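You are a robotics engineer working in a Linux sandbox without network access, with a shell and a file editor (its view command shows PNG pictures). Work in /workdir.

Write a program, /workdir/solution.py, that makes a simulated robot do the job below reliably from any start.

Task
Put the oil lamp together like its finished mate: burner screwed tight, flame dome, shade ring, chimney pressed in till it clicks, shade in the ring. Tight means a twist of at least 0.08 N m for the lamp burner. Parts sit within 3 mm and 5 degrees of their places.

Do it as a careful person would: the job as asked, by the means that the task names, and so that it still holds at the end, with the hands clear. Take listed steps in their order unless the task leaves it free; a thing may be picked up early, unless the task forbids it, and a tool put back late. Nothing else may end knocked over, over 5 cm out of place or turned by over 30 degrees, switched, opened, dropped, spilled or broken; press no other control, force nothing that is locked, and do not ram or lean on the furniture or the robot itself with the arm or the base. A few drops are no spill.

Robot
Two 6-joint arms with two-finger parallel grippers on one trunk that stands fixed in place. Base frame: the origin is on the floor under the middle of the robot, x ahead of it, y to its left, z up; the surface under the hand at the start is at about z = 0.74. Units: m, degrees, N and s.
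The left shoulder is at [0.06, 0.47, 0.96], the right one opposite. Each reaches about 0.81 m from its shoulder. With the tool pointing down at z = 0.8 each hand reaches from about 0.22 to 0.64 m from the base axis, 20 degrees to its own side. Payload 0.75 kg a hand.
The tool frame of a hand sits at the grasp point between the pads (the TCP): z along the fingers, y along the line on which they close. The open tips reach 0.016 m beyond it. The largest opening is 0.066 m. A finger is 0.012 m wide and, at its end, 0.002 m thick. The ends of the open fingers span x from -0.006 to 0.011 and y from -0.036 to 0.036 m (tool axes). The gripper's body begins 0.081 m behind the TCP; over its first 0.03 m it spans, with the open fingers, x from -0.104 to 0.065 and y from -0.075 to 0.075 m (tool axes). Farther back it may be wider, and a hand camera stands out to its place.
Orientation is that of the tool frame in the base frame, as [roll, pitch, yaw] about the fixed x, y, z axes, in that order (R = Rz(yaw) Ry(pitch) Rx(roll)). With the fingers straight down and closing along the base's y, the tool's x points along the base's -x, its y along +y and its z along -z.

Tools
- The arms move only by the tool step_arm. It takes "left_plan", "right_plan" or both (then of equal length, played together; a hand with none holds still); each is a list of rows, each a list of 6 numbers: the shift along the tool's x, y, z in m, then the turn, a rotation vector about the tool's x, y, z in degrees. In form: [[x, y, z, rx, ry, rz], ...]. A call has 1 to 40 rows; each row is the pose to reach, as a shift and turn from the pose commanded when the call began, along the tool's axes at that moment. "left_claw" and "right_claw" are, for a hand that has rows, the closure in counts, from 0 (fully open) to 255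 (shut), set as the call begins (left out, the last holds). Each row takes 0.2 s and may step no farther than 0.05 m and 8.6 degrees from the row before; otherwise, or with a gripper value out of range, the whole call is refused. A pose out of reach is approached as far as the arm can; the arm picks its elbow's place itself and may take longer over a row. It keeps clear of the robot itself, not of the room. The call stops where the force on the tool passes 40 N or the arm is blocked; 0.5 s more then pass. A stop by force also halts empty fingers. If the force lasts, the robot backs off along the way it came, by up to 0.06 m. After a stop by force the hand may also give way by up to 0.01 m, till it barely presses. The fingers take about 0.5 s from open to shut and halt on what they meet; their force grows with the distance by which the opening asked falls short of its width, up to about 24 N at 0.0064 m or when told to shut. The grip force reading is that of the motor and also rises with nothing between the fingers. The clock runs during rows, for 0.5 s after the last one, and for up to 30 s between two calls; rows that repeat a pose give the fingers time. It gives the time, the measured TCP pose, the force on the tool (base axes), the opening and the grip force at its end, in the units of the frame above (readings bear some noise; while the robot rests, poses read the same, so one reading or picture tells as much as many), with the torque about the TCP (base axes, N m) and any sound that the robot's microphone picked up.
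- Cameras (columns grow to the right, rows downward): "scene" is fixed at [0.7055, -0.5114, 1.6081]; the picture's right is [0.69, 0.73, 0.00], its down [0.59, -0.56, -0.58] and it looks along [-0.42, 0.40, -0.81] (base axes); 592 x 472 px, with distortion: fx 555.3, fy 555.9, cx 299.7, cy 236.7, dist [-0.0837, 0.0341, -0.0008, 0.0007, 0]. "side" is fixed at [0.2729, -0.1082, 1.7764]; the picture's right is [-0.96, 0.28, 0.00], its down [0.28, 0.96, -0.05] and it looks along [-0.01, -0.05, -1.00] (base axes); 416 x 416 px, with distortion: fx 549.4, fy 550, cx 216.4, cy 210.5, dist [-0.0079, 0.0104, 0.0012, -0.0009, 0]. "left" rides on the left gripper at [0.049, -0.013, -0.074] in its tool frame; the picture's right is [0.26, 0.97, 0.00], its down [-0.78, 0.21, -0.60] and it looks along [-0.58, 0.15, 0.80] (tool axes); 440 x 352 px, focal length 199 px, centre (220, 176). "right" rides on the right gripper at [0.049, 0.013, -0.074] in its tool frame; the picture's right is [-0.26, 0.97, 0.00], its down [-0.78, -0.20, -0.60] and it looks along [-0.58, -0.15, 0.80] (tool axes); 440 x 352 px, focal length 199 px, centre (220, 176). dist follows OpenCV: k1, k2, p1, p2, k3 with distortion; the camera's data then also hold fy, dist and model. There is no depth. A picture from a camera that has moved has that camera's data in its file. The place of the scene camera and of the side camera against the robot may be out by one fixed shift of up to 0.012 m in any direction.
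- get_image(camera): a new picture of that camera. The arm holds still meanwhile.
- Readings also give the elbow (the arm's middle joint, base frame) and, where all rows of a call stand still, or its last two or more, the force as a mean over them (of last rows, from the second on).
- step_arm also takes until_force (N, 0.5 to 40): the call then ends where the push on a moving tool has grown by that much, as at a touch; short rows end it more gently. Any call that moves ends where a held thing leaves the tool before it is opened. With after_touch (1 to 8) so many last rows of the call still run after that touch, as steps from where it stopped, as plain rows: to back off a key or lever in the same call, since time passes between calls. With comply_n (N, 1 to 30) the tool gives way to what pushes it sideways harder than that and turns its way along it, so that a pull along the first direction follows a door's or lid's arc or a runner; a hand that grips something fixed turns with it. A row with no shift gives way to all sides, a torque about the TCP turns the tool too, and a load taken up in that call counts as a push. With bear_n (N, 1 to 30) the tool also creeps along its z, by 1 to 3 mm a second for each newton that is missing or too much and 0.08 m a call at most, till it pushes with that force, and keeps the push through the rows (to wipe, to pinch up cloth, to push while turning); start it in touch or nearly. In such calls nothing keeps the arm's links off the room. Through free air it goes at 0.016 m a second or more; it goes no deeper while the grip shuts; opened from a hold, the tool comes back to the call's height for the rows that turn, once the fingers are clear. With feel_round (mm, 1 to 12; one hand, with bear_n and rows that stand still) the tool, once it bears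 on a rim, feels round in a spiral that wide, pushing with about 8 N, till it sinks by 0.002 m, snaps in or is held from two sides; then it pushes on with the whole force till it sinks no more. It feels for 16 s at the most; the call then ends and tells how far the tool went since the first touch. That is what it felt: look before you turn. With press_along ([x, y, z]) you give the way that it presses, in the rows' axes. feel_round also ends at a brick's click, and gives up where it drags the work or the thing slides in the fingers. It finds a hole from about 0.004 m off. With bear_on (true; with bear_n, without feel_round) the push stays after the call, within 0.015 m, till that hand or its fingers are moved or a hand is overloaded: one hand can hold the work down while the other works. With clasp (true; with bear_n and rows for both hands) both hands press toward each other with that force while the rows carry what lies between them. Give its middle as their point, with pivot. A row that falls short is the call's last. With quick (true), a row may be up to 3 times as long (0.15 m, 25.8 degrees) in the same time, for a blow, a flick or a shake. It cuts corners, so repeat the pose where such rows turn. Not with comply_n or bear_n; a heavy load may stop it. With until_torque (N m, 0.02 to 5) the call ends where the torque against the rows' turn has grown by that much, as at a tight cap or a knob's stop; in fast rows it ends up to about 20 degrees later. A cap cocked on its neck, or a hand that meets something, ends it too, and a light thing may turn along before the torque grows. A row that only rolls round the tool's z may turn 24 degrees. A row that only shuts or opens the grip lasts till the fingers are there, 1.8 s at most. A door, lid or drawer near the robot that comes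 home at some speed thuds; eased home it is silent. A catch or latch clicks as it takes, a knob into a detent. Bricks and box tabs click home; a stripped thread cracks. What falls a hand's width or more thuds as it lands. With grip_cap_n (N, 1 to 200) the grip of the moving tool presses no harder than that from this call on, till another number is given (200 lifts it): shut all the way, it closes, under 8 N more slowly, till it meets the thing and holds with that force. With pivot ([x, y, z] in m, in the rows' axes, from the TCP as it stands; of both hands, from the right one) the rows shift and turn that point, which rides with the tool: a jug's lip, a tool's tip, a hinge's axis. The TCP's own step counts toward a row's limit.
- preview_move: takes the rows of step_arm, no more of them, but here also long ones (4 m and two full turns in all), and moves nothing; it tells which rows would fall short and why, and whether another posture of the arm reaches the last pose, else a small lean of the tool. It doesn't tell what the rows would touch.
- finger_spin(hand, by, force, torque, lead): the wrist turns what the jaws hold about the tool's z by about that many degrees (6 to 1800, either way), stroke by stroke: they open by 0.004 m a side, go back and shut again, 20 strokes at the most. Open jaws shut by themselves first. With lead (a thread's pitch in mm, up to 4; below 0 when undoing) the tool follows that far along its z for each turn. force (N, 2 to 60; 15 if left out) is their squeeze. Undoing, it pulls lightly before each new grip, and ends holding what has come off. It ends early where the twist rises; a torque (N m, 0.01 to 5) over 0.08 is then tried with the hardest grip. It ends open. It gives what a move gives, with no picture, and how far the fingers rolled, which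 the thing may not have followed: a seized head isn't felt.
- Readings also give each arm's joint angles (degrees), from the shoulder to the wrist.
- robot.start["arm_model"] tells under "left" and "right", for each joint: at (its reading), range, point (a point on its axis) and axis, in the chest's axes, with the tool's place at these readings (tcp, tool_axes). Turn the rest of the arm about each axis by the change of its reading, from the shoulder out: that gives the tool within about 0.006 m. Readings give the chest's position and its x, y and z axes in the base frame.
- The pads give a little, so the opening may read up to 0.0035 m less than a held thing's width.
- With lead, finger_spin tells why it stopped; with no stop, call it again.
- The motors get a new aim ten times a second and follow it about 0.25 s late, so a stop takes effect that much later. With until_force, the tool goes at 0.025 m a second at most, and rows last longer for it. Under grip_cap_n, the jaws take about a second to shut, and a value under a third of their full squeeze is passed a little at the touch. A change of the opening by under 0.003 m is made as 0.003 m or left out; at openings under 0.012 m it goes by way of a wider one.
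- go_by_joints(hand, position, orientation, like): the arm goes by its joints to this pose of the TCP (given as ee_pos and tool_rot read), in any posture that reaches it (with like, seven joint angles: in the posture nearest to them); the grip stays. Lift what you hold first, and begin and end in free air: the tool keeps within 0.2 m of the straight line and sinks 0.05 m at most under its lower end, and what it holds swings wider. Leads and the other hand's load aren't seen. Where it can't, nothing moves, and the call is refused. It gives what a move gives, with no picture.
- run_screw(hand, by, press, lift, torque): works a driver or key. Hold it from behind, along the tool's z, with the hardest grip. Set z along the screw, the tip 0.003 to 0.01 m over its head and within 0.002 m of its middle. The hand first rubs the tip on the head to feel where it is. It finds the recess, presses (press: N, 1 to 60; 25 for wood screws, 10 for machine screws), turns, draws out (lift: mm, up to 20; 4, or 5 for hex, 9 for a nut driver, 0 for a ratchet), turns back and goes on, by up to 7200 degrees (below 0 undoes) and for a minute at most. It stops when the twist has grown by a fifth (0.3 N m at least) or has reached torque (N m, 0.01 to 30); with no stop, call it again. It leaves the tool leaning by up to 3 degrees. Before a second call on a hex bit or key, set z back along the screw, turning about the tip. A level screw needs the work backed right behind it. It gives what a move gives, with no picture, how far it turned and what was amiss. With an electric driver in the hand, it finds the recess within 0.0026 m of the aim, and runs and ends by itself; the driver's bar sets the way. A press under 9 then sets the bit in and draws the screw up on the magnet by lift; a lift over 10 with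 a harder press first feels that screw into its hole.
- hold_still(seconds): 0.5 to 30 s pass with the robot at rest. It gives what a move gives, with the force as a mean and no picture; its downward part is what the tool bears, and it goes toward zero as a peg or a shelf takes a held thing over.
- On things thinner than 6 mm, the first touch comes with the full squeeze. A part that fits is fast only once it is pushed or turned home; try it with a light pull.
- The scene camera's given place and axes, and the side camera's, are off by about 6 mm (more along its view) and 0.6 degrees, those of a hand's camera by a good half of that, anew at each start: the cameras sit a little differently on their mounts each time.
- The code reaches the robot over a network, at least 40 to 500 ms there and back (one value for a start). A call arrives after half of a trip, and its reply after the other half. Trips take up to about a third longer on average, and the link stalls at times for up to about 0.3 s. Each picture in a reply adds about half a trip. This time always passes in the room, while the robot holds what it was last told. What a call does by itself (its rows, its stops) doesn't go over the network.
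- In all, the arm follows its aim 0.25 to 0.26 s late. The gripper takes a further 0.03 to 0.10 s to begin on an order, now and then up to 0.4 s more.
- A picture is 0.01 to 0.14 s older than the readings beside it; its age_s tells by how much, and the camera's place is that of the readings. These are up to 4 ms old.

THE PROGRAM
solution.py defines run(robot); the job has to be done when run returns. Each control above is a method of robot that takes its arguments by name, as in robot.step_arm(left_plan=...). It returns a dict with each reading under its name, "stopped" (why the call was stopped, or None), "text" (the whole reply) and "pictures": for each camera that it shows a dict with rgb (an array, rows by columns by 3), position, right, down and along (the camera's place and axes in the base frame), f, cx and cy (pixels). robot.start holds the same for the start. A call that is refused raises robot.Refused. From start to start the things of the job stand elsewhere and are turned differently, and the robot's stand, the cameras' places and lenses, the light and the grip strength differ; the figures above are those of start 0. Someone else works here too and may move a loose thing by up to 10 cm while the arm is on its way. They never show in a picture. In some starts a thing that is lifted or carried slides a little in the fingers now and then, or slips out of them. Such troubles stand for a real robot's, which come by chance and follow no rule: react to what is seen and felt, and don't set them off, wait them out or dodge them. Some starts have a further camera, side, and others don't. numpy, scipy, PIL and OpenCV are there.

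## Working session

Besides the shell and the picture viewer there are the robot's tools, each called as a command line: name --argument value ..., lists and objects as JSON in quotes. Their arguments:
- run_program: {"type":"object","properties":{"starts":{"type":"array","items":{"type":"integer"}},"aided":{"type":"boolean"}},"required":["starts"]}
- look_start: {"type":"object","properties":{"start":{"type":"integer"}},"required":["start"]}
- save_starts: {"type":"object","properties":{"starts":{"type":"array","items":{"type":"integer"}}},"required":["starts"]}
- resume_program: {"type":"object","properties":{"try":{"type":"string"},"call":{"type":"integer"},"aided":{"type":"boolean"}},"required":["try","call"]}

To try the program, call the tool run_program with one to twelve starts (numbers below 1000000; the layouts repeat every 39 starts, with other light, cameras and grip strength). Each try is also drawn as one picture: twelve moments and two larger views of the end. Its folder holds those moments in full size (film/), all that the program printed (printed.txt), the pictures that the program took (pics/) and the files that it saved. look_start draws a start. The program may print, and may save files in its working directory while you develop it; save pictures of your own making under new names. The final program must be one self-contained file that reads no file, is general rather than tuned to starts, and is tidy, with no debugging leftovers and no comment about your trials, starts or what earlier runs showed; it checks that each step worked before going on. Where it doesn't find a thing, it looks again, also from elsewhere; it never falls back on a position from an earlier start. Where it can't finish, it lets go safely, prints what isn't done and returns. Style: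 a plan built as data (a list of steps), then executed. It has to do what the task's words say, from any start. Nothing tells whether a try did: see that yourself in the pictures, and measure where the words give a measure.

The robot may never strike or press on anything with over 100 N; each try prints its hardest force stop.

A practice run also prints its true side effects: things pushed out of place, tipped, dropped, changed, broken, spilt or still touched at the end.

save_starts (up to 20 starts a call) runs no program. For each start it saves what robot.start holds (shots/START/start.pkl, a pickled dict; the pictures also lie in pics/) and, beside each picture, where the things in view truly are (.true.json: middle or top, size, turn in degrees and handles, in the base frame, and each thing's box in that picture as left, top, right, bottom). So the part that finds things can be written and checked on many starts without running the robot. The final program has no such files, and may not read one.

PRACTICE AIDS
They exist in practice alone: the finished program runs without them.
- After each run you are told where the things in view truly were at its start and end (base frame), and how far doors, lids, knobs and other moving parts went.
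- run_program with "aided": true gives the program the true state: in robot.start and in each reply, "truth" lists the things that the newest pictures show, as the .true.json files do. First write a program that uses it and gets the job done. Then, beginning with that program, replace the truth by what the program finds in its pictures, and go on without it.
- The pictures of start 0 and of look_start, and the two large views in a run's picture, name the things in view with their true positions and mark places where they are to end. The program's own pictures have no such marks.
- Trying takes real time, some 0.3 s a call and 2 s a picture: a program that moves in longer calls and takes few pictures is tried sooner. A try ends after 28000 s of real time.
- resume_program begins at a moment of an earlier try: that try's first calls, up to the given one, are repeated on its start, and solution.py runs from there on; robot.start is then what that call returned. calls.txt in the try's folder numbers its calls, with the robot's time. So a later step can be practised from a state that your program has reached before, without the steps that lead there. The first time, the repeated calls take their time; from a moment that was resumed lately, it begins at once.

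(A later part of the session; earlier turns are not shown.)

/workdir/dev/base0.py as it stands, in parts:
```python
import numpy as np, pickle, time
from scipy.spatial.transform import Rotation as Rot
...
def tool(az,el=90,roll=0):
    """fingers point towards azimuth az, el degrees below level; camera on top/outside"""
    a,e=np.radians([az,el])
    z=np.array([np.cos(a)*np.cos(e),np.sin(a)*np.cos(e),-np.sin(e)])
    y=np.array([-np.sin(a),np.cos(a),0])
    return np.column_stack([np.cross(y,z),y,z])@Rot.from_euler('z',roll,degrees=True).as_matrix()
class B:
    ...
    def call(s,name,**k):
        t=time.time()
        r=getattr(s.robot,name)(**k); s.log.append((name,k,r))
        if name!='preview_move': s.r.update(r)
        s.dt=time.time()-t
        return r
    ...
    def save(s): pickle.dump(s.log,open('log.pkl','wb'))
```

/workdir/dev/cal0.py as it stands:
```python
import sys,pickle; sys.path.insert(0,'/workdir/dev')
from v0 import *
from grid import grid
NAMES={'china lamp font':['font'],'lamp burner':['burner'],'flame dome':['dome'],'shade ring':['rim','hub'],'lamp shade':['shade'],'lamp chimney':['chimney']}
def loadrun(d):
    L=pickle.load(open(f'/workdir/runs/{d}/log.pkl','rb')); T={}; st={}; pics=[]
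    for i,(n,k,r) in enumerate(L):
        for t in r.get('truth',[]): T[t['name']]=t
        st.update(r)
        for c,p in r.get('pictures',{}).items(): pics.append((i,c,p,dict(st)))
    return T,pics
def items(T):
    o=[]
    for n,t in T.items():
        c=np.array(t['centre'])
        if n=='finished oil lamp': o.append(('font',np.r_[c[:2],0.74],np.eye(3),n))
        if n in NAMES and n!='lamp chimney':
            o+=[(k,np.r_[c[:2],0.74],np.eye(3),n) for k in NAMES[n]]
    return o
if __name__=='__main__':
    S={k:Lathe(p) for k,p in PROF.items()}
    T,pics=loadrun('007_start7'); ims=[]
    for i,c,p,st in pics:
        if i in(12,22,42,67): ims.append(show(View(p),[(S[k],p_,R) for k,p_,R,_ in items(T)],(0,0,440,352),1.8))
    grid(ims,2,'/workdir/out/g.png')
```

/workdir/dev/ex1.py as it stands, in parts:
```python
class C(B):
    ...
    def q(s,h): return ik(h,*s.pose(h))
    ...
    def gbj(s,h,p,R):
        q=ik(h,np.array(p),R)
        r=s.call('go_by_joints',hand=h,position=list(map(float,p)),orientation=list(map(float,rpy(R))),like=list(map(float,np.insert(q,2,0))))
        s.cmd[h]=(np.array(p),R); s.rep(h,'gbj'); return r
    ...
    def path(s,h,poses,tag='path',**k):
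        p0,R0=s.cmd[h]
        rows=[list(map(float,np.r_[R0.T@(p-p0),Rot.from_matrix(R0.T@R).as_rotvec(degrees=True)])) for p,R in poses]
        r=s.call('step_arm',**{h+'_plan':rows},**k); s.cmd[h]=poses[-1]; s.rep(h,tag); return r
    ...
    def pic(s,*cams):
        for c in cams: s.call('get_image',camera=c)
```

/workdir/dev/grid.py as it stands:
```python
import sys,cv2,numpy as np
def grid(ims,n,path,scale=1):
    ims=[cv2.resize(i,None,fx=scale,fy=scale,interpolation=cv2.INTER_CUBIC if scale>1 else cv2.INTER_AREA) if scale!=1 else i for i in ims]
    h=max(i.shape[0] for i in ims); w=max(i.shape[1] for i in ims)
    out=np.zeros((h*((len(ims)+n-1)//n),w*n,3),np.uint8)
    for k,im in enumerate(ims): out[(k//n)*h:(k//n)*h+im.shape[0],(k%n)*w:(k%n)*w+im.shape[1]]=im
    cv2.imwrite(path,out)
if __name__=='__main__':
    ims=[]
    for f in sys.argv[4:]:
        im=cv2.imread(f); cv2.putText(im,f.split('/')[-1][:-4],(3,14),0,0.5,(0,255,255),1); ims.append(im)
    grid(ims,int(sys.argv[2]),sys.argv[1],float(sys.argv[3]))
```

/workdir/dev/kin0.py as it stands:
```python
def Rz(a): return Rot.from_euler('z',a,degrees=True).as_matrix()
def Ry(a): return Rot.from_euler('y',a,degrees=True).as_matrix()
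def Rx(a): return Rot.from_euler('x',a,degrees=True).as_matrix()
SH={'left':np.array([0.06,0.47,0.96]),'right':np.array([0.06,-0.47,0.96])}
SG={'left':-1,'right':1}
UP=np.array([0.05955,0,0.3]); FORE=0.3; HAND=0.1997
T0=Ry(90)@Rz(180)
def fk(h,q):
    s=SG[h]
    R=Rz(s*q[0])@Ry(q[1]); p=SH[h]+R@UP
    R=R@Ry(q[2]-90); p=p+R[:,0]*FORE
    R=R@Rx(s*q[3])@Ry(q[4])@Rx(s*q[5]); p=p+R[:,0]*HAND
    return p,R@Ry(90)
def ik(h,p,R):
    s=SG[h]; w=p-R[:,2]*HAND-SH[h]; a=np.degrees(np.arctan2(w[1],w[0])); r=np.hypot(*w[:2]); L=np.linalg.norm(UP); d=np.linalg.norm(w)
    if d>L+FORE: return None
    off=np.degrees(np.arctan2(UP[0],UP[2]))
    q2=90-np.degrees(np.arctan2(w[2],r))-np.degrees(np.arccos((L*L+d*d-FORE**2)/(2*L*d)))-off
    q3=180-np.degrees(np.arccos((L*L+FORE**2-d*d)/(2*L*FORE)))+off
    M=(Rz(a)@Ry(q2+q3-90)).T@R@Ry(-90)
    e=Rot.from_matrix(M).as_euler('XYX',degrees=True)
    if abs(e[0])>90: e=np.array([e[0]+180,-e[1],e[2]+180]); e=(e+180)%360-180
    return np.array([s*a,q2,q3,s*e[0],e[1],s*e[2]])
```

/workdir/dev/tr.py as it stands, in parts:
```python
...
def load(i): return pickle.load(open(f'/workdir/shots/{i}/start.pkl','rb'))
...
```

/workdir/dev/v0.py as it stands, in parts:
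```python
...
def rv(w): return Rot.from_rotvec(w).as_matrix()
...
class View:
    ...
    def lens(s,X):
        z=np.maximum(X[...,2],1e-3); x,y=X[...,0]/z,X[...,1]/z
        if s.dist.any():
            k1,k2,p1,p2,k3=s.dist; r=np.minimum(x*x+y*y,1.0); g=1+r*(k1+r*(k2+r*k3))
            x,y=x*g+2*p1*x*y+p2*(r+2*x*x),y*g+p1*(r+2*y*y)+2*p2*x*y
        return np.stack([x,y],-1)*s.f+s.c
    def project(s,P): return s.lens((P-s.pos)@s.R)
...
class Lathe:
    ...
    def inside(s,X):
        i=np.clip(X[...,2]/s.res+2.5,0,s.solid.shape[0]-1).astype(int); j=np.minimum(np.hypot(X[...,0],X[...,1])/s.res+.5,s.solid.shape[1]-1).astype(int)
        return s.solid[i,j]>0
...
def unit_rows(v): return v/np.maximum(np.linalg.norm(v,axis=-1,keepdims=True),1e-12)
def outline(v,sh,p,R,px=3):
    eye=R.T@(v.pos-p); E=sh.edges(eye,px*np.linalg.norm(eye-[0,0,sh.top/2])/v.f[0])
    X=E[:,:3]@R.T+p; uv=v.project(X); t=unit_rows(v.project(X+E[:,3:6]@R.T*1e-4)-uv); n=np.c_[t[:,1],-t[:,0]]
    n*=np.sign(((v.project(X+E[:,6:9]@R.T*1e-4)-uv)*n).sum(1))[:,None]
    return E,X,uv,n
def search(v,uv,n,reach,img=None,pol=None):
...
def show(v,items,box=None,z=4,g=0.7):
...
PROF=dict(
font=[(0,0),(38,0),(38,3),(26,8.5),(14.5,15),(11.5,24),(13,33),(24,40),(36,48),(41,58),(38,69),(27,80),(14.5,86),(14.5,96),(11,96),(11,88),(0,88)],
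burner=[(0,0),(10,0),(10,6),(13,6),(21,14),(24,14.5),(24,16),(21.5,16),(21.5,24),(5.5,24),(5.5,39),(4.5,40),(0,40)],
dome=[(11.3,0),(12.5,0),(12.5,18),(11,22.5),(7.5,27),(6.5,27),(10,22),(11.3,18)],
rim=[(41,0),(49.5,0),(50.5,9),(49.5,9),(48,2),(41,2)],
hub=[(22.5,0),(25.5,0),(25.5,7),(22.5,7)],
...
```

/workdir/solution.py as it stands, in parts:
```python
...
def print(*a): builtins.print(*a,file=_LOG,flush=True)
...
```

View /workdir/out/g.png

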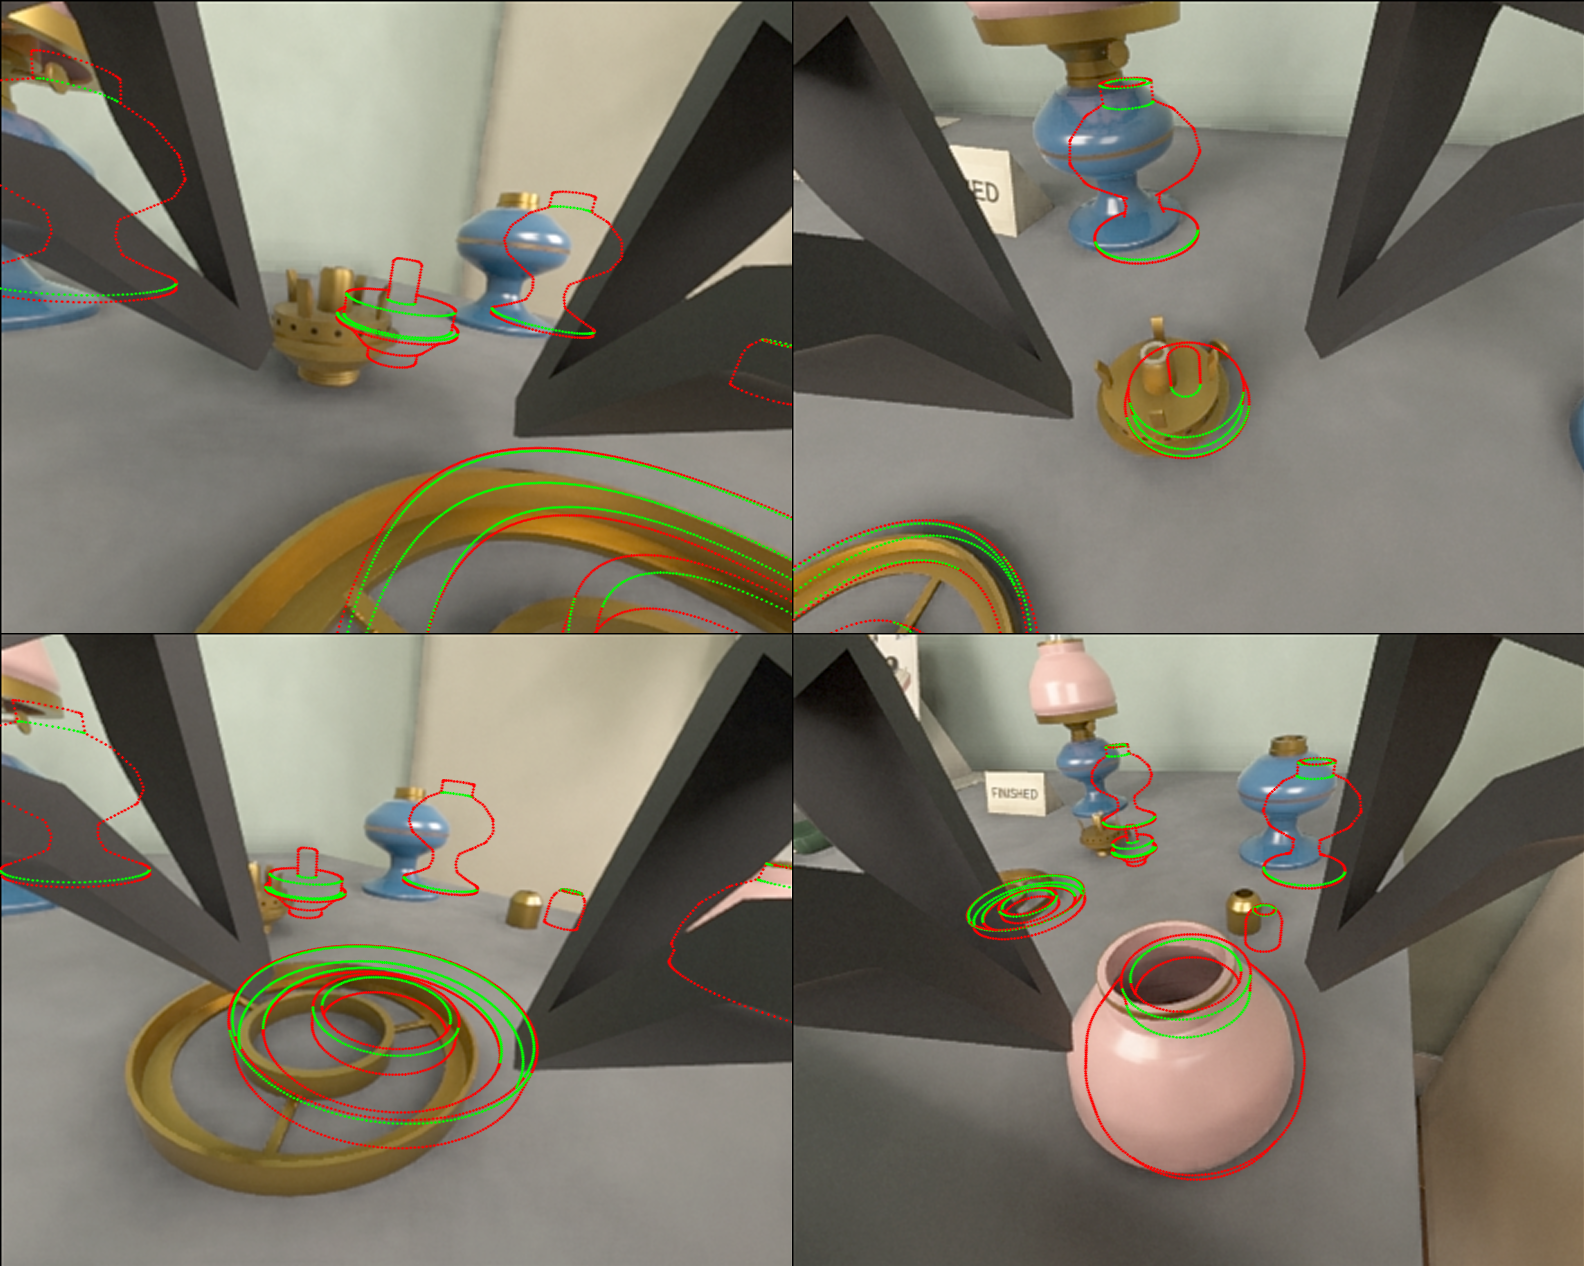

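```bash
cd /workdir; sed -i "s/^import numpy as np, pickle, time$/import numpy as np, pickle, time, builtins\n_LOG=open('log.txt','w')\ndef print(*a): builtins.print(*a,file=_LOG,flush=True)/" dev/base0.py
cat dev/base0.py dev/kin0.py dev/ex1.py dev/ex2.py > solution.py; cat >> solution.py <<'E'
def run(robot):
    b=C(robot)
    try:
        for h in SH: b.gbj(h,SH[h]+[0.45,-0.25*np.sign(SH[h][1]),0.2],tool(0,20))
        for claw in (0,60,120,180,255,0):
            b.call('step_arm',left_plan=[[0]*6]*4,right_plan=[[0]*6]*4,left_claw=claw,right_claw=claw)
            print(claw,b.r['left_finger_gap'],b.r['right_finger_gap'],b.r['left_finger_force']); b.pic('left','right')
        b.gbj('left',[0.36,0.08,1.02],tool(-50,35))
        for az in (-40,5,50,95,140):
            b.gbj('right',[0.46,-0.12,0.97],tool(az,90)); b.pic('left')
        b.gbj('left',SH['left']+[0.25,-0.05,0.1],tool(0,80))
        rng=np.random.default_rng(0)
        for h in ('right','left'):
            n=0
            while n<16:
                p=np.array([rng.uniform(0.3,0.52),rng.uniform(-0.35,0.15),rng.uniform(0.9,1.03)])
                a0=np.degrees(np.arctan2(*(p[:2]-SH[h][:2])[::-1])); R=tool(a0+rng.uniform(-25,25),rng.uniform(55,95),rng.uniform(-60,60)); q=ik(h,p,R)
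                if q is None or q[4]<15 or q[2]<25 or q[2]>140: continue
                try: b.gbj(h,p,R)
                except robot.Refused as e: print(e); continue
                b.pic(h); n+=1
            b.gbj(h,SH[h]+[0.25,-0.05*np.sign(SH[h][1]),0.1],tool(0,80))
    finally: b.save()
E
```

```text
(no output)
```

run_program --starts '[27,25]' --aided true

```text
start 27: the program ran to its end; ended at 94 s after 98 calls; force stops 0; side effects: none; picture: runs/008_start27/film.png
truly, at the start (base frame, m): china lamp font middle [0.407, -0.128, 0.788], turned -176.0 degrees; flame dome middle [0.596, -0.079, 0.753], turned 13.0 degrees; shade ring middle [0.519, 0.125, 0.744], turned 150.0 degrees; lamp shade middle [0.393, -0.254, 0.774], turned -159.0 degrees; lamp burner middle [0.548, 0.001, 0.76], turned -134.0 degrees; lamp chimney middle [0.4, -0.023, 0.76], turned 22.0 degrees; new idler wheel middle [0.358, 0.35, 0.745], turned -90.0 degrees; cracked idler wheel middle [0.448, 0.345, 0.745], turned -90.0 degrees; green scrap tray middle [0.563, 0.325, 0.751], turned -90.0 degrees; finished oil lamp middle [0.748, -0.02, 0.851], turned -120.0 degrees
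truly, at the end (base frame, m): china lamp font middle [0.331, -0.111, 0.788], turned -175.0 degrees; flame dome middle [0.596, -0.079, 0.753], turned 13.0 degrees; shade ring middle [0.519, 0.125, 0.744], turned 150.0 degrees; lamp shade middle [0.393, -0.254, 0.774], turned -159.0 degrees; lamp burner middle [0.548, 0.001, 0.76], turned -134.0 degrees; lamp chimney middle [0.391, 0.009, 0.76], turned 100.0 degrees; new idler wheel middle [0.358, 0.35, 0.745], turned -90.0 degrees; cracked idler wheel middle [0.448, 0.345, 0.745], turned -90.0 degrees; portable record player middle [0.478, 0.54, 0.796], turned -90.0 degrees; green scrap tray middle [0.563, 0.325, 0.751], turned -90.0 degrees

start 25: the program ran to its end; ended at 88 s after 98 calls; force stops 0; side effects: none; picture: runs/008_start25/film.png
truly, at the start (base frame, m): china lamp font middle [0.458, -0.07, 0.788], turned 1.0 degrees; flame dome middle [0.408, -0.275, 0.753], turned 177.0 degrees; shade ring middle [0.546, 0.054, 0.744], turned 111.0 degrees; lamp shade middle [0.319, -0.35, 0.774], turned -94.0 degrees; lamp burner middle [0.341, 0.049, 0.76], turned -158.0 degrees; lamp chimney middle [0.273, -0.09, 0.76], turned 110.0 degrees; new idler wheel middle [0.308, 0.3, 0.745], turned -90.0 degrees; cracked idler wheel middle [0.398, 0.295, 0.745], turned -90.0 degrees; green scrap tray middle [0.513, 0.275, 0.751], turned -90.0 degrees; tent card middle [0.678, 0.05, 0.765], turned -90.0 degrees; finished oil lamp middle [0.698, -0.07, 0.851], turned -120.0 degrees; portable record player middle [0.428, 0.49, 0.796], turned -90.0 degrees
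truly, at the end (base frame, m): china lamp font middle [0.458, -0.07, 0.788], turned 1.0 degrees; flame dome middle [0.408, -0.275, 0.753], turned 177.0 degrees; shade ring middle [0.546, 0.054, 0.744], turned 111.0 degrees; lamp shade middle [0.319, -0.35, 0.774], turned -94.0 degrees; lamp burner middle [0.341, 0.049, 0.76], turned -158.0 degrees; lamp chimney middle [0.273, -0.09, 0.76], turned 110.0 degrees; portable record player middle [0.428, 0.49, 0.796], turned -90.0 degrees; new idler wheel middle [0.308, 0.3, 0.745], turned -90.0 degrees; cracked idler wheel middle [0.398, 0.295, 0.745], turned -90.0 degrees; green scrap tray middle [0.513, 0.275, 0.751], turned -90.0 degrees; turntable platter middle [0.368, 0.718, 0.76], turned -90.0 degrees
```

```bash
cd /workdir; python3 - <<'E'
import pickle,cv2,numpy as np,sys
sys.path.insert(0,'dev'); from grid import grid
L=pickle.load(open('runs/008_start27/log.pkl','rb')); last={}; st={}
for i,(n,k,r) in enumerate(L):
    st.update(r)
    for t in r.get('truth',[]):
        if t['name'] in last and np.abs(np.subtract(last[t['name']],t['centre'])).max()>0.002: print(i,n,t['name'],t['centre'],st['left_ee_pos'],st['right_ee_pos'],st['time'])
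        last[t['name']]=t['centre']
ims=[r['pictures'][k['camera']]['rgb'][...,::-1] for n,k,r in L if n=='get_image']
grid([ims[i] for i in (1,3,5,7,9,0,4,8,12,13,14,15)],4,'out/g.png')
E
head -9 runs/008_start27/log.txt | tail -7 | cut -c1-60
```

```text
37 go_by_joints china lamp font [0.383, -0.123, 0.788] [0.31, 0.4195, 1.056] [0.3635, -0.1398, 0.8913] 36.1
38 get_image china lamp font [0.353, -0.116, 0.788] [0.31, 0.4195, 1.056] [0.3635, -0.1398, 0.8913] 36.1
39 go_by_joints china lamp font [0.331, -0.111, 0.788] [0.3099, 0.4195, 1.0559] [0.434, -0.1597, 1.0219] 37.8
39 go_by_joints lamp chimney [0.391, 0.009, 0.76] [0.3099, 0.4195, 1.0559] [0.434, -0.1597, 1.0219] 37.8
0 0.066 0.066 0.1
60 0.05 0.05 0.0
120 0.035 0.035 0.0
180 0.019 0.019 0.0
255 0.0 0.0 26.2
0 0.066 0.0658 0.1
gbj left [0.36 0.08 1.02] dp [  0.5   0.2 -13.7] dq [-0.04  
```

View /workdir/out/g.png

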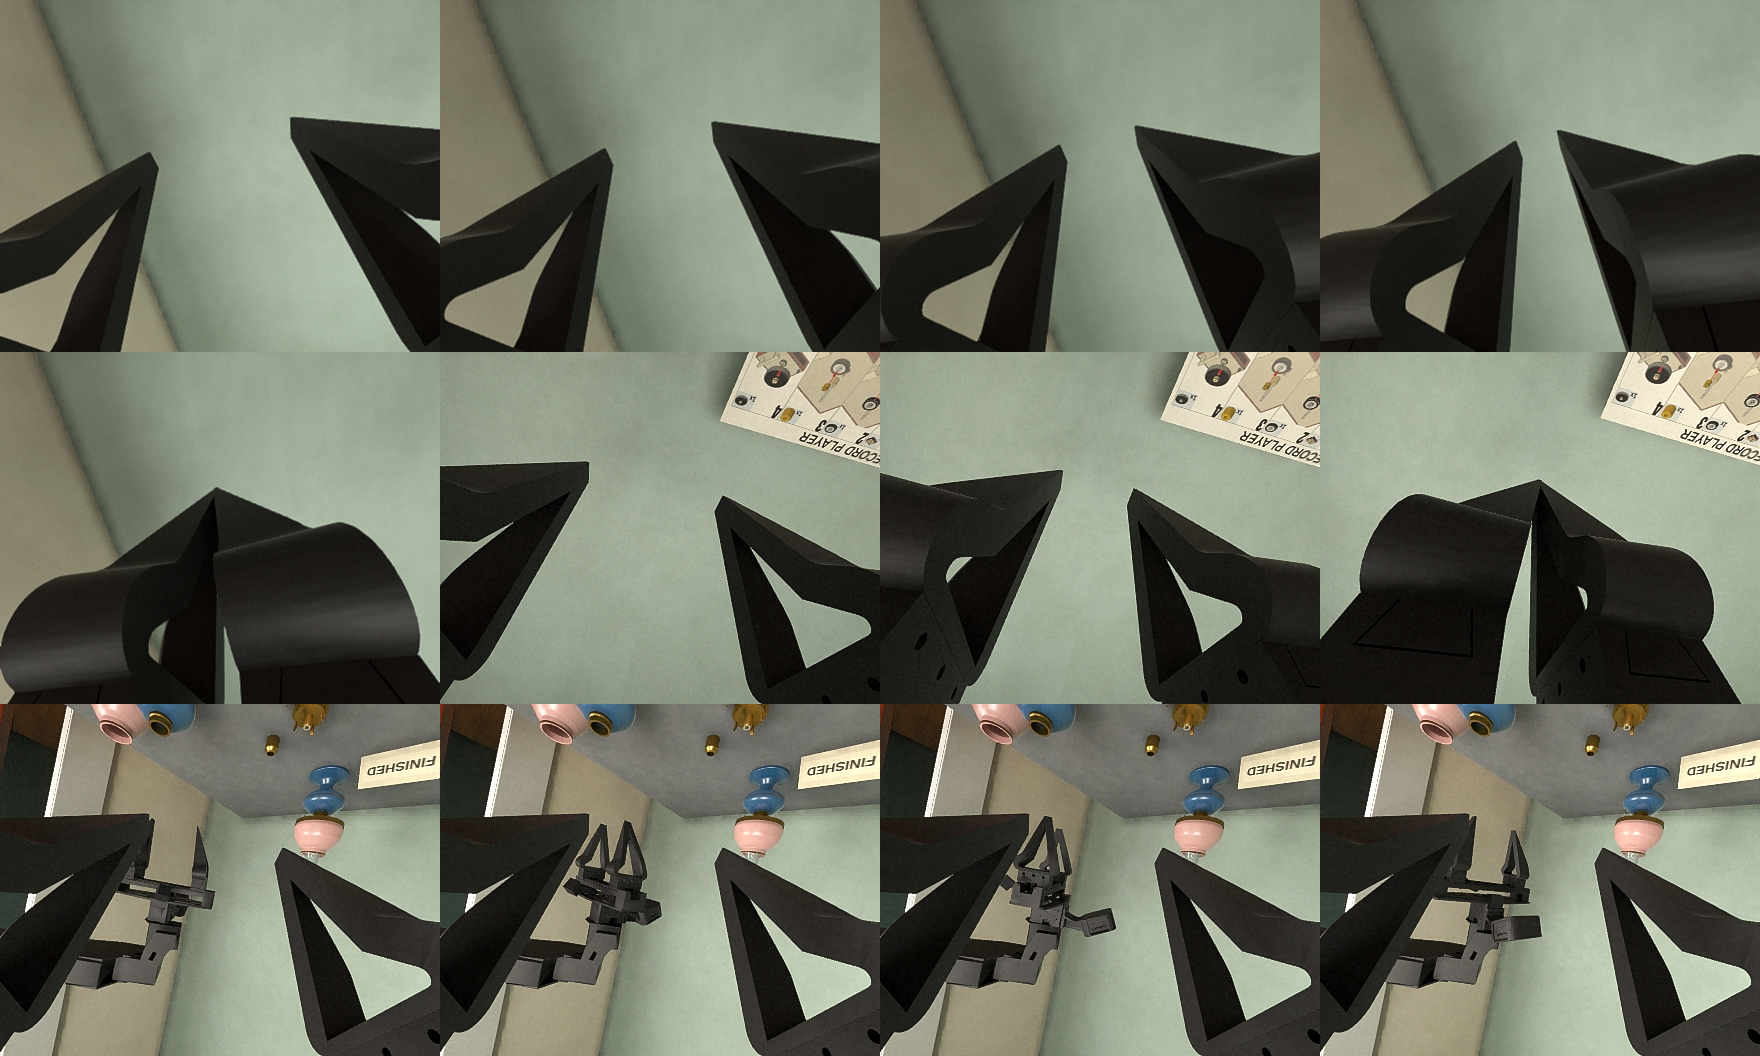

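```bash
cd /workdir; cat > dev/fing.py <<'E'
from cal0 import *
from scipy.optimize import minimize
from scipy import ndimage as ni
def Rm(r): return Rot.from_euler('xyz',r,degrees=True).as_matrix()
D=[]
for ri,run in enumerate(['008_start27','008_start25']):
    T,pics=loadrun(run)
    for i,c,p,st in pics[4:14]:
        v=View(p); R=Rm(st[c+'_tool_rot']); t=np.array(st[c+'_ee_pos'])
        g=cv2.GaussianBlur(v.img.max(2),(0,0),0.7); m=g<75
        lab,n=ni.label(m); keep=[k for k in range(1,n+1) if (lab[-1]==k).any() or (lab[200:,0]==k).any() or (lab[200:,-1]==k).any()]; m=np.isin(lab,keep)
        D.append((ri*2+(c=='left'),R.T@(v.pos-t),R.T@v.R,st[c+'_finger_gap'],m,v))
for d in D[:2]+D[10:12]: print(np.round(d[1],4),np.round(d[2].T,4).tolist(),d[5].f)
Z=np.array([16,-30,-45,-60,-75.])
def mask(sec,eye,Rc,gap,v):
    im=np.zeros((352,440),np.uint8)
    for s in(-1,1):
        Q=[np.array([[x,s*(gap*500+y),z] for x in q[:2] for y in(0,q[2])])/1000 for q,z in zip(sec,Z)]
        for a,b in zip(Q,Q[1:]):
            X=(np.vstack([a,b])-eye)@Rc; X[:,2]=np.maximum(X[:,2],0.004)
            cv2.fillConvexPoly(im,cv2.convexHull((v.lens(X)*16).astype(np.int32)),1,8,4)
    return im
W=[np.where(ni.binary_closing(np.pad(d[4],45,mode='edge'),np.ones((3,3)),iterations=1)[45:-45,45:-45],1,0) for d in D]
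def holes(m):
    lab,n=ni.label(~m); return (lab>0)&(lab!=lab[5,220])
W=[(~holes(d[4]))*np.where(np.arange(352)[:,None]<220,3,0.5) for d in D]
def cost(x):
    sec=x[:15].reshape(5,3); o=x[15:].reshape(4,3)
    return sum(((mask(sec,d[1]+o[d[0]]/1000,d[2],d[3],d[5])!=d[4])*w).sum() for d,w in zip(D,W))+20*(o**2).sum()
x=np.r_[-6,6,2,-15,20,15,-18,28,18,-18,30,20,-18,28,22,np.zeros(12)].astype(float)
c=cost(x); rng=np.random.default_rng(0)
for sg in(2,1,0.5,0.25):
  for it in range(1500):
    y=x+rng.normal(size=27)*sg*(rng.random(27)<0.12); cy=cost(y)
    if cy<c: x,c=y,cy
print(c,np.round(x[:15].reshape(5,3),1),np.round(x[15:].reshape(4,3),1))
ims=[]
for d in D[:10:3]+D[11::2][:4]:
    im=(255*(d[5].rgb[...,::-1]/255.)**.6).astype(np.uint8).copy(); m=mask(x[:15].reshape(5,3),d[1]+x[15:].reshape(4,3)[d[0]]/1000,d[2],d[3],d[5])
    cv2.drawContours(im,cv2.findContours(m,0,1)[0],-1,(0,0,255)); ims.append(im)
grid(ims,4,'/workdir/out/g.png')
E
cd dev; time python3 fing.py
```

```text
[ 0.0478 -0.0144 -0.0739] [[0.2557, 0.9668, -0.0003], [-0.7751, 0.2048, -0.5977], [-0.5778, 0.1531, 0.8017]] [198.6 198.6]
[ 0.0496  0.012  -0.0748] [[-0.2567, 0.9665, 0.0], [-0.7752, -0.2059, -0.5972], [-0.5772, -0.1533, 0.8021]] [198.6 198.6]
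[ 0.0485 -0.0135 -0.0748] [[0.2566, 0.9665, -0.0006], [-0.777, 0.2059, -0.595], [-0.5749, 0.1531, 0.8038]] [198.6 198.6]
[ 0.0494  0.0134 -0.0748] [[-0.2554, 0.9668, -0.0005], [-0.7771, -0.2056, -0.5949], [-0.5753, -0.1515, 0.8038]] [198.6 198.6]
105249.80735496453 [[ 3.7  9.7  3. ]
 [-4.3 20.2 19.7]
 [-6.5 26.4 28.7]
 [-5.8 31.3 22.3]
 [-6.  10.8 26.8]] [[-0.2 -0.9  5.8]
 [ 0.   5.1 -1.4]
 [ 3.3 -0.1  1.3]
 [-0.2  0.3 -0.5]]
real	0m42.455s
user	0m41.380s
sys	0m0.322s
```

View /workdir/out/g.png

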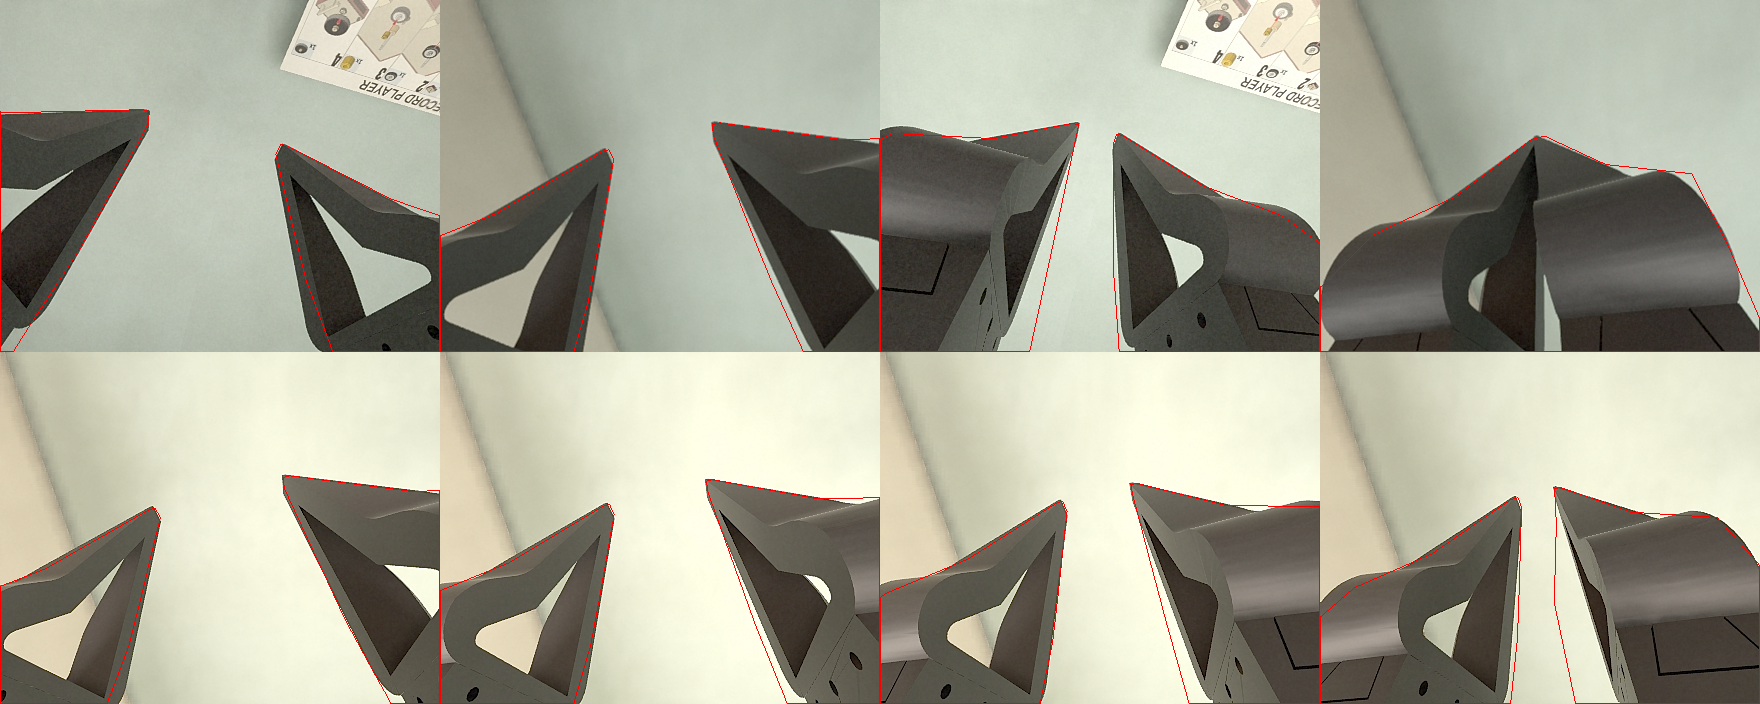

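```bash
cd /workdir/dev; python3 - <<'E'
from cal0 import *
T,pics=loadrun('008_start25'); ims=[]
for i,c,p,st in pics[16:21]:
    im=p['rgb'][::-1,::-1,::-1][70:270,190:380]
    ims.append(cv2.resize((255*(im/255.)**.6).astype(np.uint8),None,fx=2.2,fy=2.2,interpolation=cv2.INTER_CUBIC))
grid(ims[:4],4,'/workdir/out/g.png')
E
```

```text
(no output)
```

View /workdir/out/g.png

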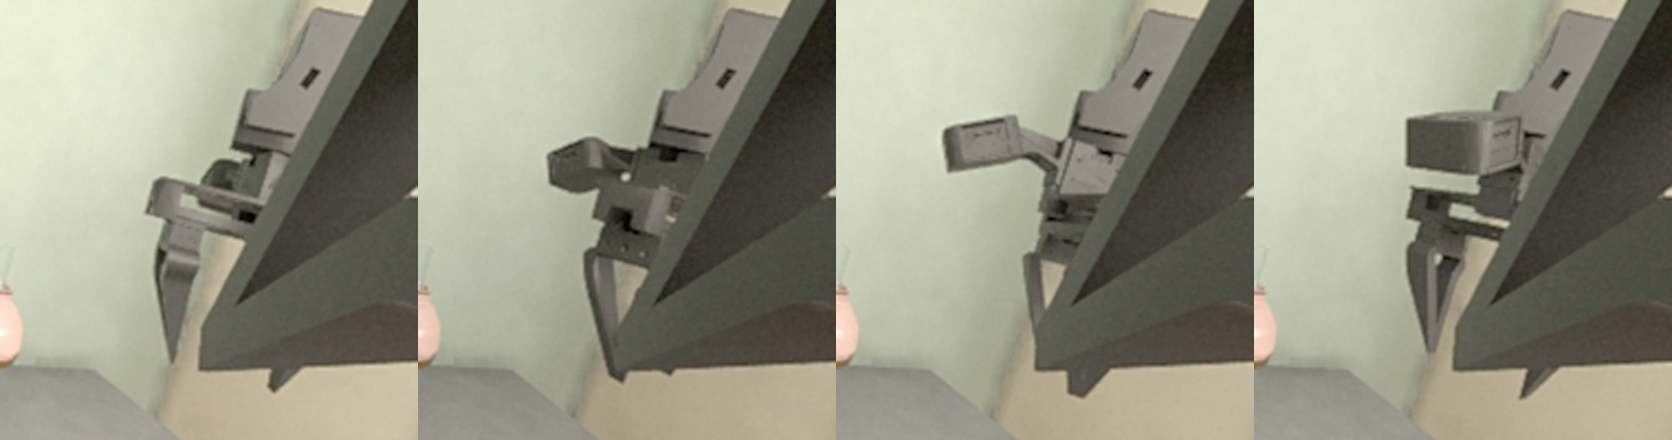

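```bash
cd /workdir/dev; cat > cal1.py <<'E'
from cal0 import *
def Rm(r): return Rot.from_euler('xyz',r,degrees=True).as_matrix()
SEC=np.array([[3.7,9.7,3,16],[-6,20.2,19.7,-30],[-9,26.4,28.7,-45],[-12,31.3,24,-60],[-14,20,26.8,-75]])
def fingermask(v,eye,Rc,gap,grow=9):
    im=np.zeros((352,440),np.uint8)
    for s in(-1,1):
        Q=[np.array([[x,s*(gap*500+y),q[3]] for x in q[:2] for y in(0,q[2])])/1000 for q in SEC]
        for a,b in zip(Q,Q[1:]):
            X=(np.vstack([a,b])-eye)@Rc; X[:,2]=np.maximum(X[:,2],0.004)
            cv2.fillConvexPoly(im,cv2.convexHull((v.lens(X)*16).astype(np.int32)),1,8,4)
    return cv2.dilate(im,cv2.getStructuringElement(cv2.MORPH_ELLIPSE,(2*grow+1,)*2))
def ramp(x,a,b): return np.clip((x-a)/(b-a),0,1)
def classes(v):
    I=cv2.GaussianBlur(v.img,(0,0),0.7)+4; L=np.log(I); a,b=L[...,0]-L[...,1],L[...,1]-L[...,2]
    k=(abs(a)<0.1)&(abs(b)<0.15)&(I[...,1]>50)&(I[...,1]<150)
    a=a-np.median(a[k]); b=b-np.median(b[k])
    return dict(blue=ramp(-a-b,0.2,0.5),brass=ramp(b,0.2,0.55)*ramp(a,0.55,0.42)*ramp(a,-0.05,0.05),pink=ramp(a,0.07,0.17)*ramp(b,0.22,0.14)*ramp(I[...,0],50,80))
COL=dict(font='blue',burner='brass',dome='brass',rim='brass',hub='brass',shade='pink')
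def mask(v,sh,p,R):
    im=np.zeros((v.h,v.w),np.uint8); ph=np.linspace(0,2*np.pi,33)
    X=np.stack([np.outer(sh.P[:,0],np.cos(ph)),np.outer(sh.P[:,0],np.sin(ph)),np.outer(sh.P[:,1],np.ones(33))],-1)@R.T+p
    if (((X-v.pos)@v.R)[...,2]<0.02).any(): return im
    U=(v.project(X)*16).astype(np.int32); V=np.roll(U,-1,0)
    for q in np.stack([U[:,:-1],U[:,1:],V[:,1:],V[:,:-1]],2).reshape(-1,4,2): cv2.fillConvexPoly(im,q,1,8,4)
    return im
S={k:Lathe(p) for k,p in PROF.items()}
def gather(v,its,S,reach,C=None):
    out=[]
    for n,(k,p,R,_) in enumerate(its):
        c=(p+R[:,2]*S[k].top/2-v.pos)@v.R
        if c[2]<0.07 or abs(c[0]/c[2])>1.4 or abs(c[1]/c[2])>1.2: continue
        E,X,uv,nn=outline(v,S[k],p,R); keep=(((X-v.pos)@v.R)[:,2]>0.03)&(uv>0).all(1)&(uv<[v.w,v.h]).all(1)
        for m,(k2,p2,R2,_) in enumerate(its):
            if m!=n and k2!='chimney':
                e=R2.T@(v.pos-p2); Y=(X-p2)@R2; d=unit_rows(Y-e); t0=((np.array([0,0,S[k2].top/2])-e)*d).sum(1)
                t=t0[:,None]+np.linspace(-.06,.06,80); keep&=~(S[k2].inside(e+d[:,None]*t[...,None])&(t<np.linalg.norm(Y-e,axis=1)[:,None])).any(1)
        if C is not None:
            keep&=E[:,9]>0
            if k=='font': keep&=E[:,2]<0.085
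            if k not in COL: continue
        if keep.sum()<3: continue
        E,X,uv,nn=E[keep],X[keep],uv[keep],nn[keep]
        d,g,ok=search(v,uv,nn,reach,None if C is None else C[COL[k]])
        w=ramp(g,0.05,0.2) if C is not None else ramp(g,2,10)
        out.append((n,E,X,uv,nn,d,w))
    return out
def campose(v,its,S,coarse=True):
    p0,R0=v.pos.copy(),v.R.copy(); C=classes(v)
    if coarse:
      for rep in range(2):
        sc=0
        for col in C:
            m=np.zeros((v.h,v.w),np.float32)
            for k,p,R,_ in its:
                if COL.get(k)==col: mm=mask(v,S[k],p,R); m+=mm/np.sqrt(mm.sum()+100)
            m=cv2.GaussianBlur(m,(0,0),2)-cv2.GaussianBlur(m,(0,0),12)
            sc=sc+cv2.matchTemplate(np.pad((C[col]*v.free).astype(np.float32),45),m,cv2.TM_CCORR)
        j,i=np.unravel_index(sc.argmax(),sc.shape); v.R=v.R@rv(np.array([j-45,-(i-45),0])/230.)
    for reach,useC in ([(20,1),(16,1),(12,1),(12,1),(8,1),(8,1),(5,1),(5,1),(3,1)] if coarse else [])+[(2.5,0),(2,0),(1.5,0)]:
        G=gather(v,its,S,reach,C if useC else None)
        if not G: return None
        X,uv,nn,d,w=[np.concatenate([g[k] for g in G]) for k in(2,3,4,5,6)]
        Y=(X-v.pos)@v.R; J=np.column_stack([((v.lens(Y-e*1e-5@v.R)-uv)*nn).sum(1)/1e-5 for e in np.eye(3)]+[((v.lens((X-v.pos)@(rv(e*1e-5)@v.R))-uv)*nn).sum(1)/1e-5 for e in np.eye(3)])
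        x0=np.r_[v.pos-p0,Rot.from_matrix(v.R@R0.T).as_rotvec()]; Pi=np.diag(1/np.array([.015]*3+[.08]*3)**2)*(reach**2/2); x=np.zeros(6)
        for it in range(6):
            r=d-J@x; ww=w/(1+(r/(reach*(0.4 if it<2 else .25)))**2)**(1 if it<3 else 2); H=J.T@(J*ww[:,None])+Pi; x=np.linalg.solve(H,J.T@(ww*d)-Pi@x0)
        v.pos=v.pos+x[:3]; v.R=rv(x[3:])@v.R
    r=d-J@x
    return ((abs(r)<0.7)*w).sum()/len(w),len(w),np.sqrt(np.diag(np.linalg.inv(H))),[its[g[0]][0] for g in G]
def handview(c,p,st):
    v=View(p); R=Rm(st[c+'_tool_rot']); t=np.array(st[c+'_ee_pos']); v.eye,v.Rc=R.T@(v.pos-t),R.T@v.R; v.read=(t,R); v.q=np.delete(st[c+'_joint angles'],2); v.hand=c
    m=fingermask(v,v.eye,v.Rc,st[c+'_finger_gap']); dark=cv2.dilate((cv2.GaussianBlur(v.img.max(2),(0,0),1)<60).astype(np.uint8),np.ones((5,5),np.uint8))
    v.free=1-np.maximum(m*dark,cv2.erode(m,np.ones((13,13),np.uint8))).astype(np.float32); v.F=st[c+'_wrist_force']; v.Tq=st[c+'_ft_torque']
    return v
if __name__=='__main__':
    out=[]
    for run in ['003_start0','004_start0','005_start0','007_start7','008_start25','008_start27']:
        T,pics=loadrun(run)
        for i,c,p,st in pics:
            if c not in('left','right'): continue
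            Tn=dict(T); Tn.update({t['name']:t for t in st['truth']})
            if run=='008_start27' and 0<i<40: continue
            v=handview(c,p,st); its=items(Tn); p0,R0=v.pos,v.R
            r=campose(v,its,S)
            if r is None: continue
            out.append((run,i,v,its,r,p0,R0))
    pickle.dump(out,open('/workdir/out/cams.pkl','wb'))
    print([(o[0][:3],o[1],round(o[4][0],2)) for o in out])
    ims=[show(o[2],[(S[k],p_,R) for k,p_,R,_ in o[3]],(0,0,440,352),1.8) for o in out if o[0]=='007_start7' and o[1] in(12,22,42,67)]
    grid(ims,2,'/workdir/out/g.png')
E
time python3 cal1.py 2>&1 | sed 's/np.float64//g'
```

```text
[('003', 0, np.float32(0.37)), ('003', 0, np.float32(0.51)), ('003', 2, np.float32(0.38)), ('003', 6, np.float32(0.37)), ('003', 10, np.float32(0.37)), ('003', 14, np.float32(0.35)), ('003', 18, np.float32(0.47)), ('003', 22, np.float32(0.52)), ('003', 26, np.float32(0.29)), ('003', 30, np.float32(0.57)), ('003', 34, np.float32(0.43)), ('003', 38, np.float32(0.32)), ('004', 0, np.float32(0.37)), ('004', 0, np.float32(0.51)), ('004', 4, np.float32(0.3)), ('004', 6, np.float32(0.3)), ('004', 8, np.float32(0.33)), ('004', 10, np.float32(0.35)), ('004', 12, np.float32(0.35)), ('004', 14, np.float32(0.37)), ('004', 16, np.float32(0.38)), ('004', 18, np.float32(0.37)), ('004', 20, np.float32(0.37)), ('004', 22, np.float32(0.35)), ('004', 24, np.float32(0.35)), ('004', 26, np.float32(0.32)), ('004', 28, np.float32(0.32)), ('004', 30, np.float32(0.3)), ('004', 32, np.float32(0.27)), ('004', 34, np.float32(0.26)), ('004', 36, np.float32(0.26)), ('004', 38, np.float32(0.24)), ('004', 40, np.float32(0.25)), ('004', 42, np.float32(0.23)), ('004', 44, np.float32(0.29)), ('005', 0, np.float32(0.37)), ('005', 0, np.float32(0.51)), ('005', 4, np.float32(0.3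)), ('005', 7, np.float32(0.3)), ('005', 10, np.float32(0.31)), ('005', 13, np.float32(0.3)), ('005', 16, np.float32(0.34)), ('005', 21, np.float32(0.47)), ('005', 26, np.float32(0.28)), ('005', 31, np.float32(0.56)), ('005', 36, np.float32(0.54)), ('005', 41, np.float32(0.54)), ('005', 46, np.float32(0.47)), ('005', 51, np.float32(0.43)), ('007', 0, np.float32(0.59)), ('007', 0, np.float32(0.44)), ('007', 7, np.float32(0.46)), ('007', 12, np.float32(0.34)), ('007', 17, np.float32(0.46)), ('007', 22, np.float32(0.5)), ('007', 27, np.float32(0.44)), ('007', 32, np.float32(0.32)), ('007', 37, np.float32(0.43)), ('007', 42, np.float32(0.41)), ('007', 47, np.float32(0.4)), ('007', 62, np.float32(0.48)), ('007', 67, np.float32(0.5)), ('007', 72, np.float32(0.38)), ('007', 77, np.float32(0.41)), ('007', 82, np.float32(0.29)), ('008', 0, np.float32(0.4)), ('008', 0, np.float32(0.37)), ('008', 23, np.float32(0.64)), ('008', 25, np.float32(0.63)), ('008', 27, np.float32(0.64)), ('008', 29, np.float32(0.64)), ('008', 31, np.float32(0.65)), ('008', 34, np.float32(0.52)), ('008', 36, np.float32(0.06)), ('008', 38, np.float32(0.27)), ('008', 40, np.float32(0.57)), ('008', 42, np.float32(0.45)), ('008', 44, np.float32(0.45)), ('008', 46, np.float32(0.68)), ('008', 48, np.float32(0.33)), ('008', 50, np.float32(0.7)), ('008', 52, np.float32(0.68)), ('008', 54, np.float32(0.76)), ('008', 56, np.float32(0.62)), ('008', 58, np.float32(0.27)), ('008', 60, np.float32(0.4)), ('008', 62, np.float32(0.44)), ('008', 64, np.float32(0.63)), ('008', 67, np.float32(0.57)), ('008', 69, np.float32(0.19)), ('008', 71, np.float32(0.3)), ('008', 73, np.float32(0.31)), ('008', 75, np.float32(0.43)), ('008', 77, np.float32(0.39)), ('008', 79, np.float32(0.48)), ('008', 81, np.float32(0.61)), ('008', 83, np.float32(0.45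)), ('008', 85, np.float32(0.21)), ('008', 87, np.float32(0.4)), ('008', 89, np.float32(0.49)), ('008', 91, np.float32(0.5)), ('008', 93, np.float32(0.17)), ('008', 95, np.float32(0.52)), ('008', 97, np.float32(0.62)), ('008', 0, np.float32(0.4)), ('008', 0, np.float32(0.5)), ('008', 40, np.float32(0.34)), ('008', 42, np.float32(0.46)), ('008', 44, np.float32(0.28)), ('008', 46, np.float32(0.49)), ('008', 48, np.float32(0.39)), ('008', 50, np.float32(0.51)), ('008', 52, np.float32(0.46)), ('008', 54, np.float32(0.41)), ('008', 56, np.float32(0.6)), ('008', 58, np.float32(0.16)), ('008', 60, np.float32(0.28)), ('008', 62, np.float32(0.44)), ('008', 64, np.float32(0.53)), ('008', 67, np.float32(0.58)), ('008', 69, np.float32(0.55)), ('008', 71, np.float32(0.41)), ('008', 73, np.float32(0.62)), ('008', 75, np.float32(0.42)), ('008', 77, np.float32(0.64)), ('008', 79, np.float32(0.41)), ('008', 81, np.float32(0.59)), ('008', 83, np.float32(0.6)), ('008', 85, np.float32(0.39)), ('008', 87, np.float32(0.37)), ('008', 89, np.float32(0.57)), ('008', 91, np.float32(0.52)), ('008', 93, np.float32(0.61)), ('008', 95, np.float32(0.36)), ('008', 97, np.float32(0.63))]
real	0m49.809s
user	0m48.358s
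sys	0m1.379s
```

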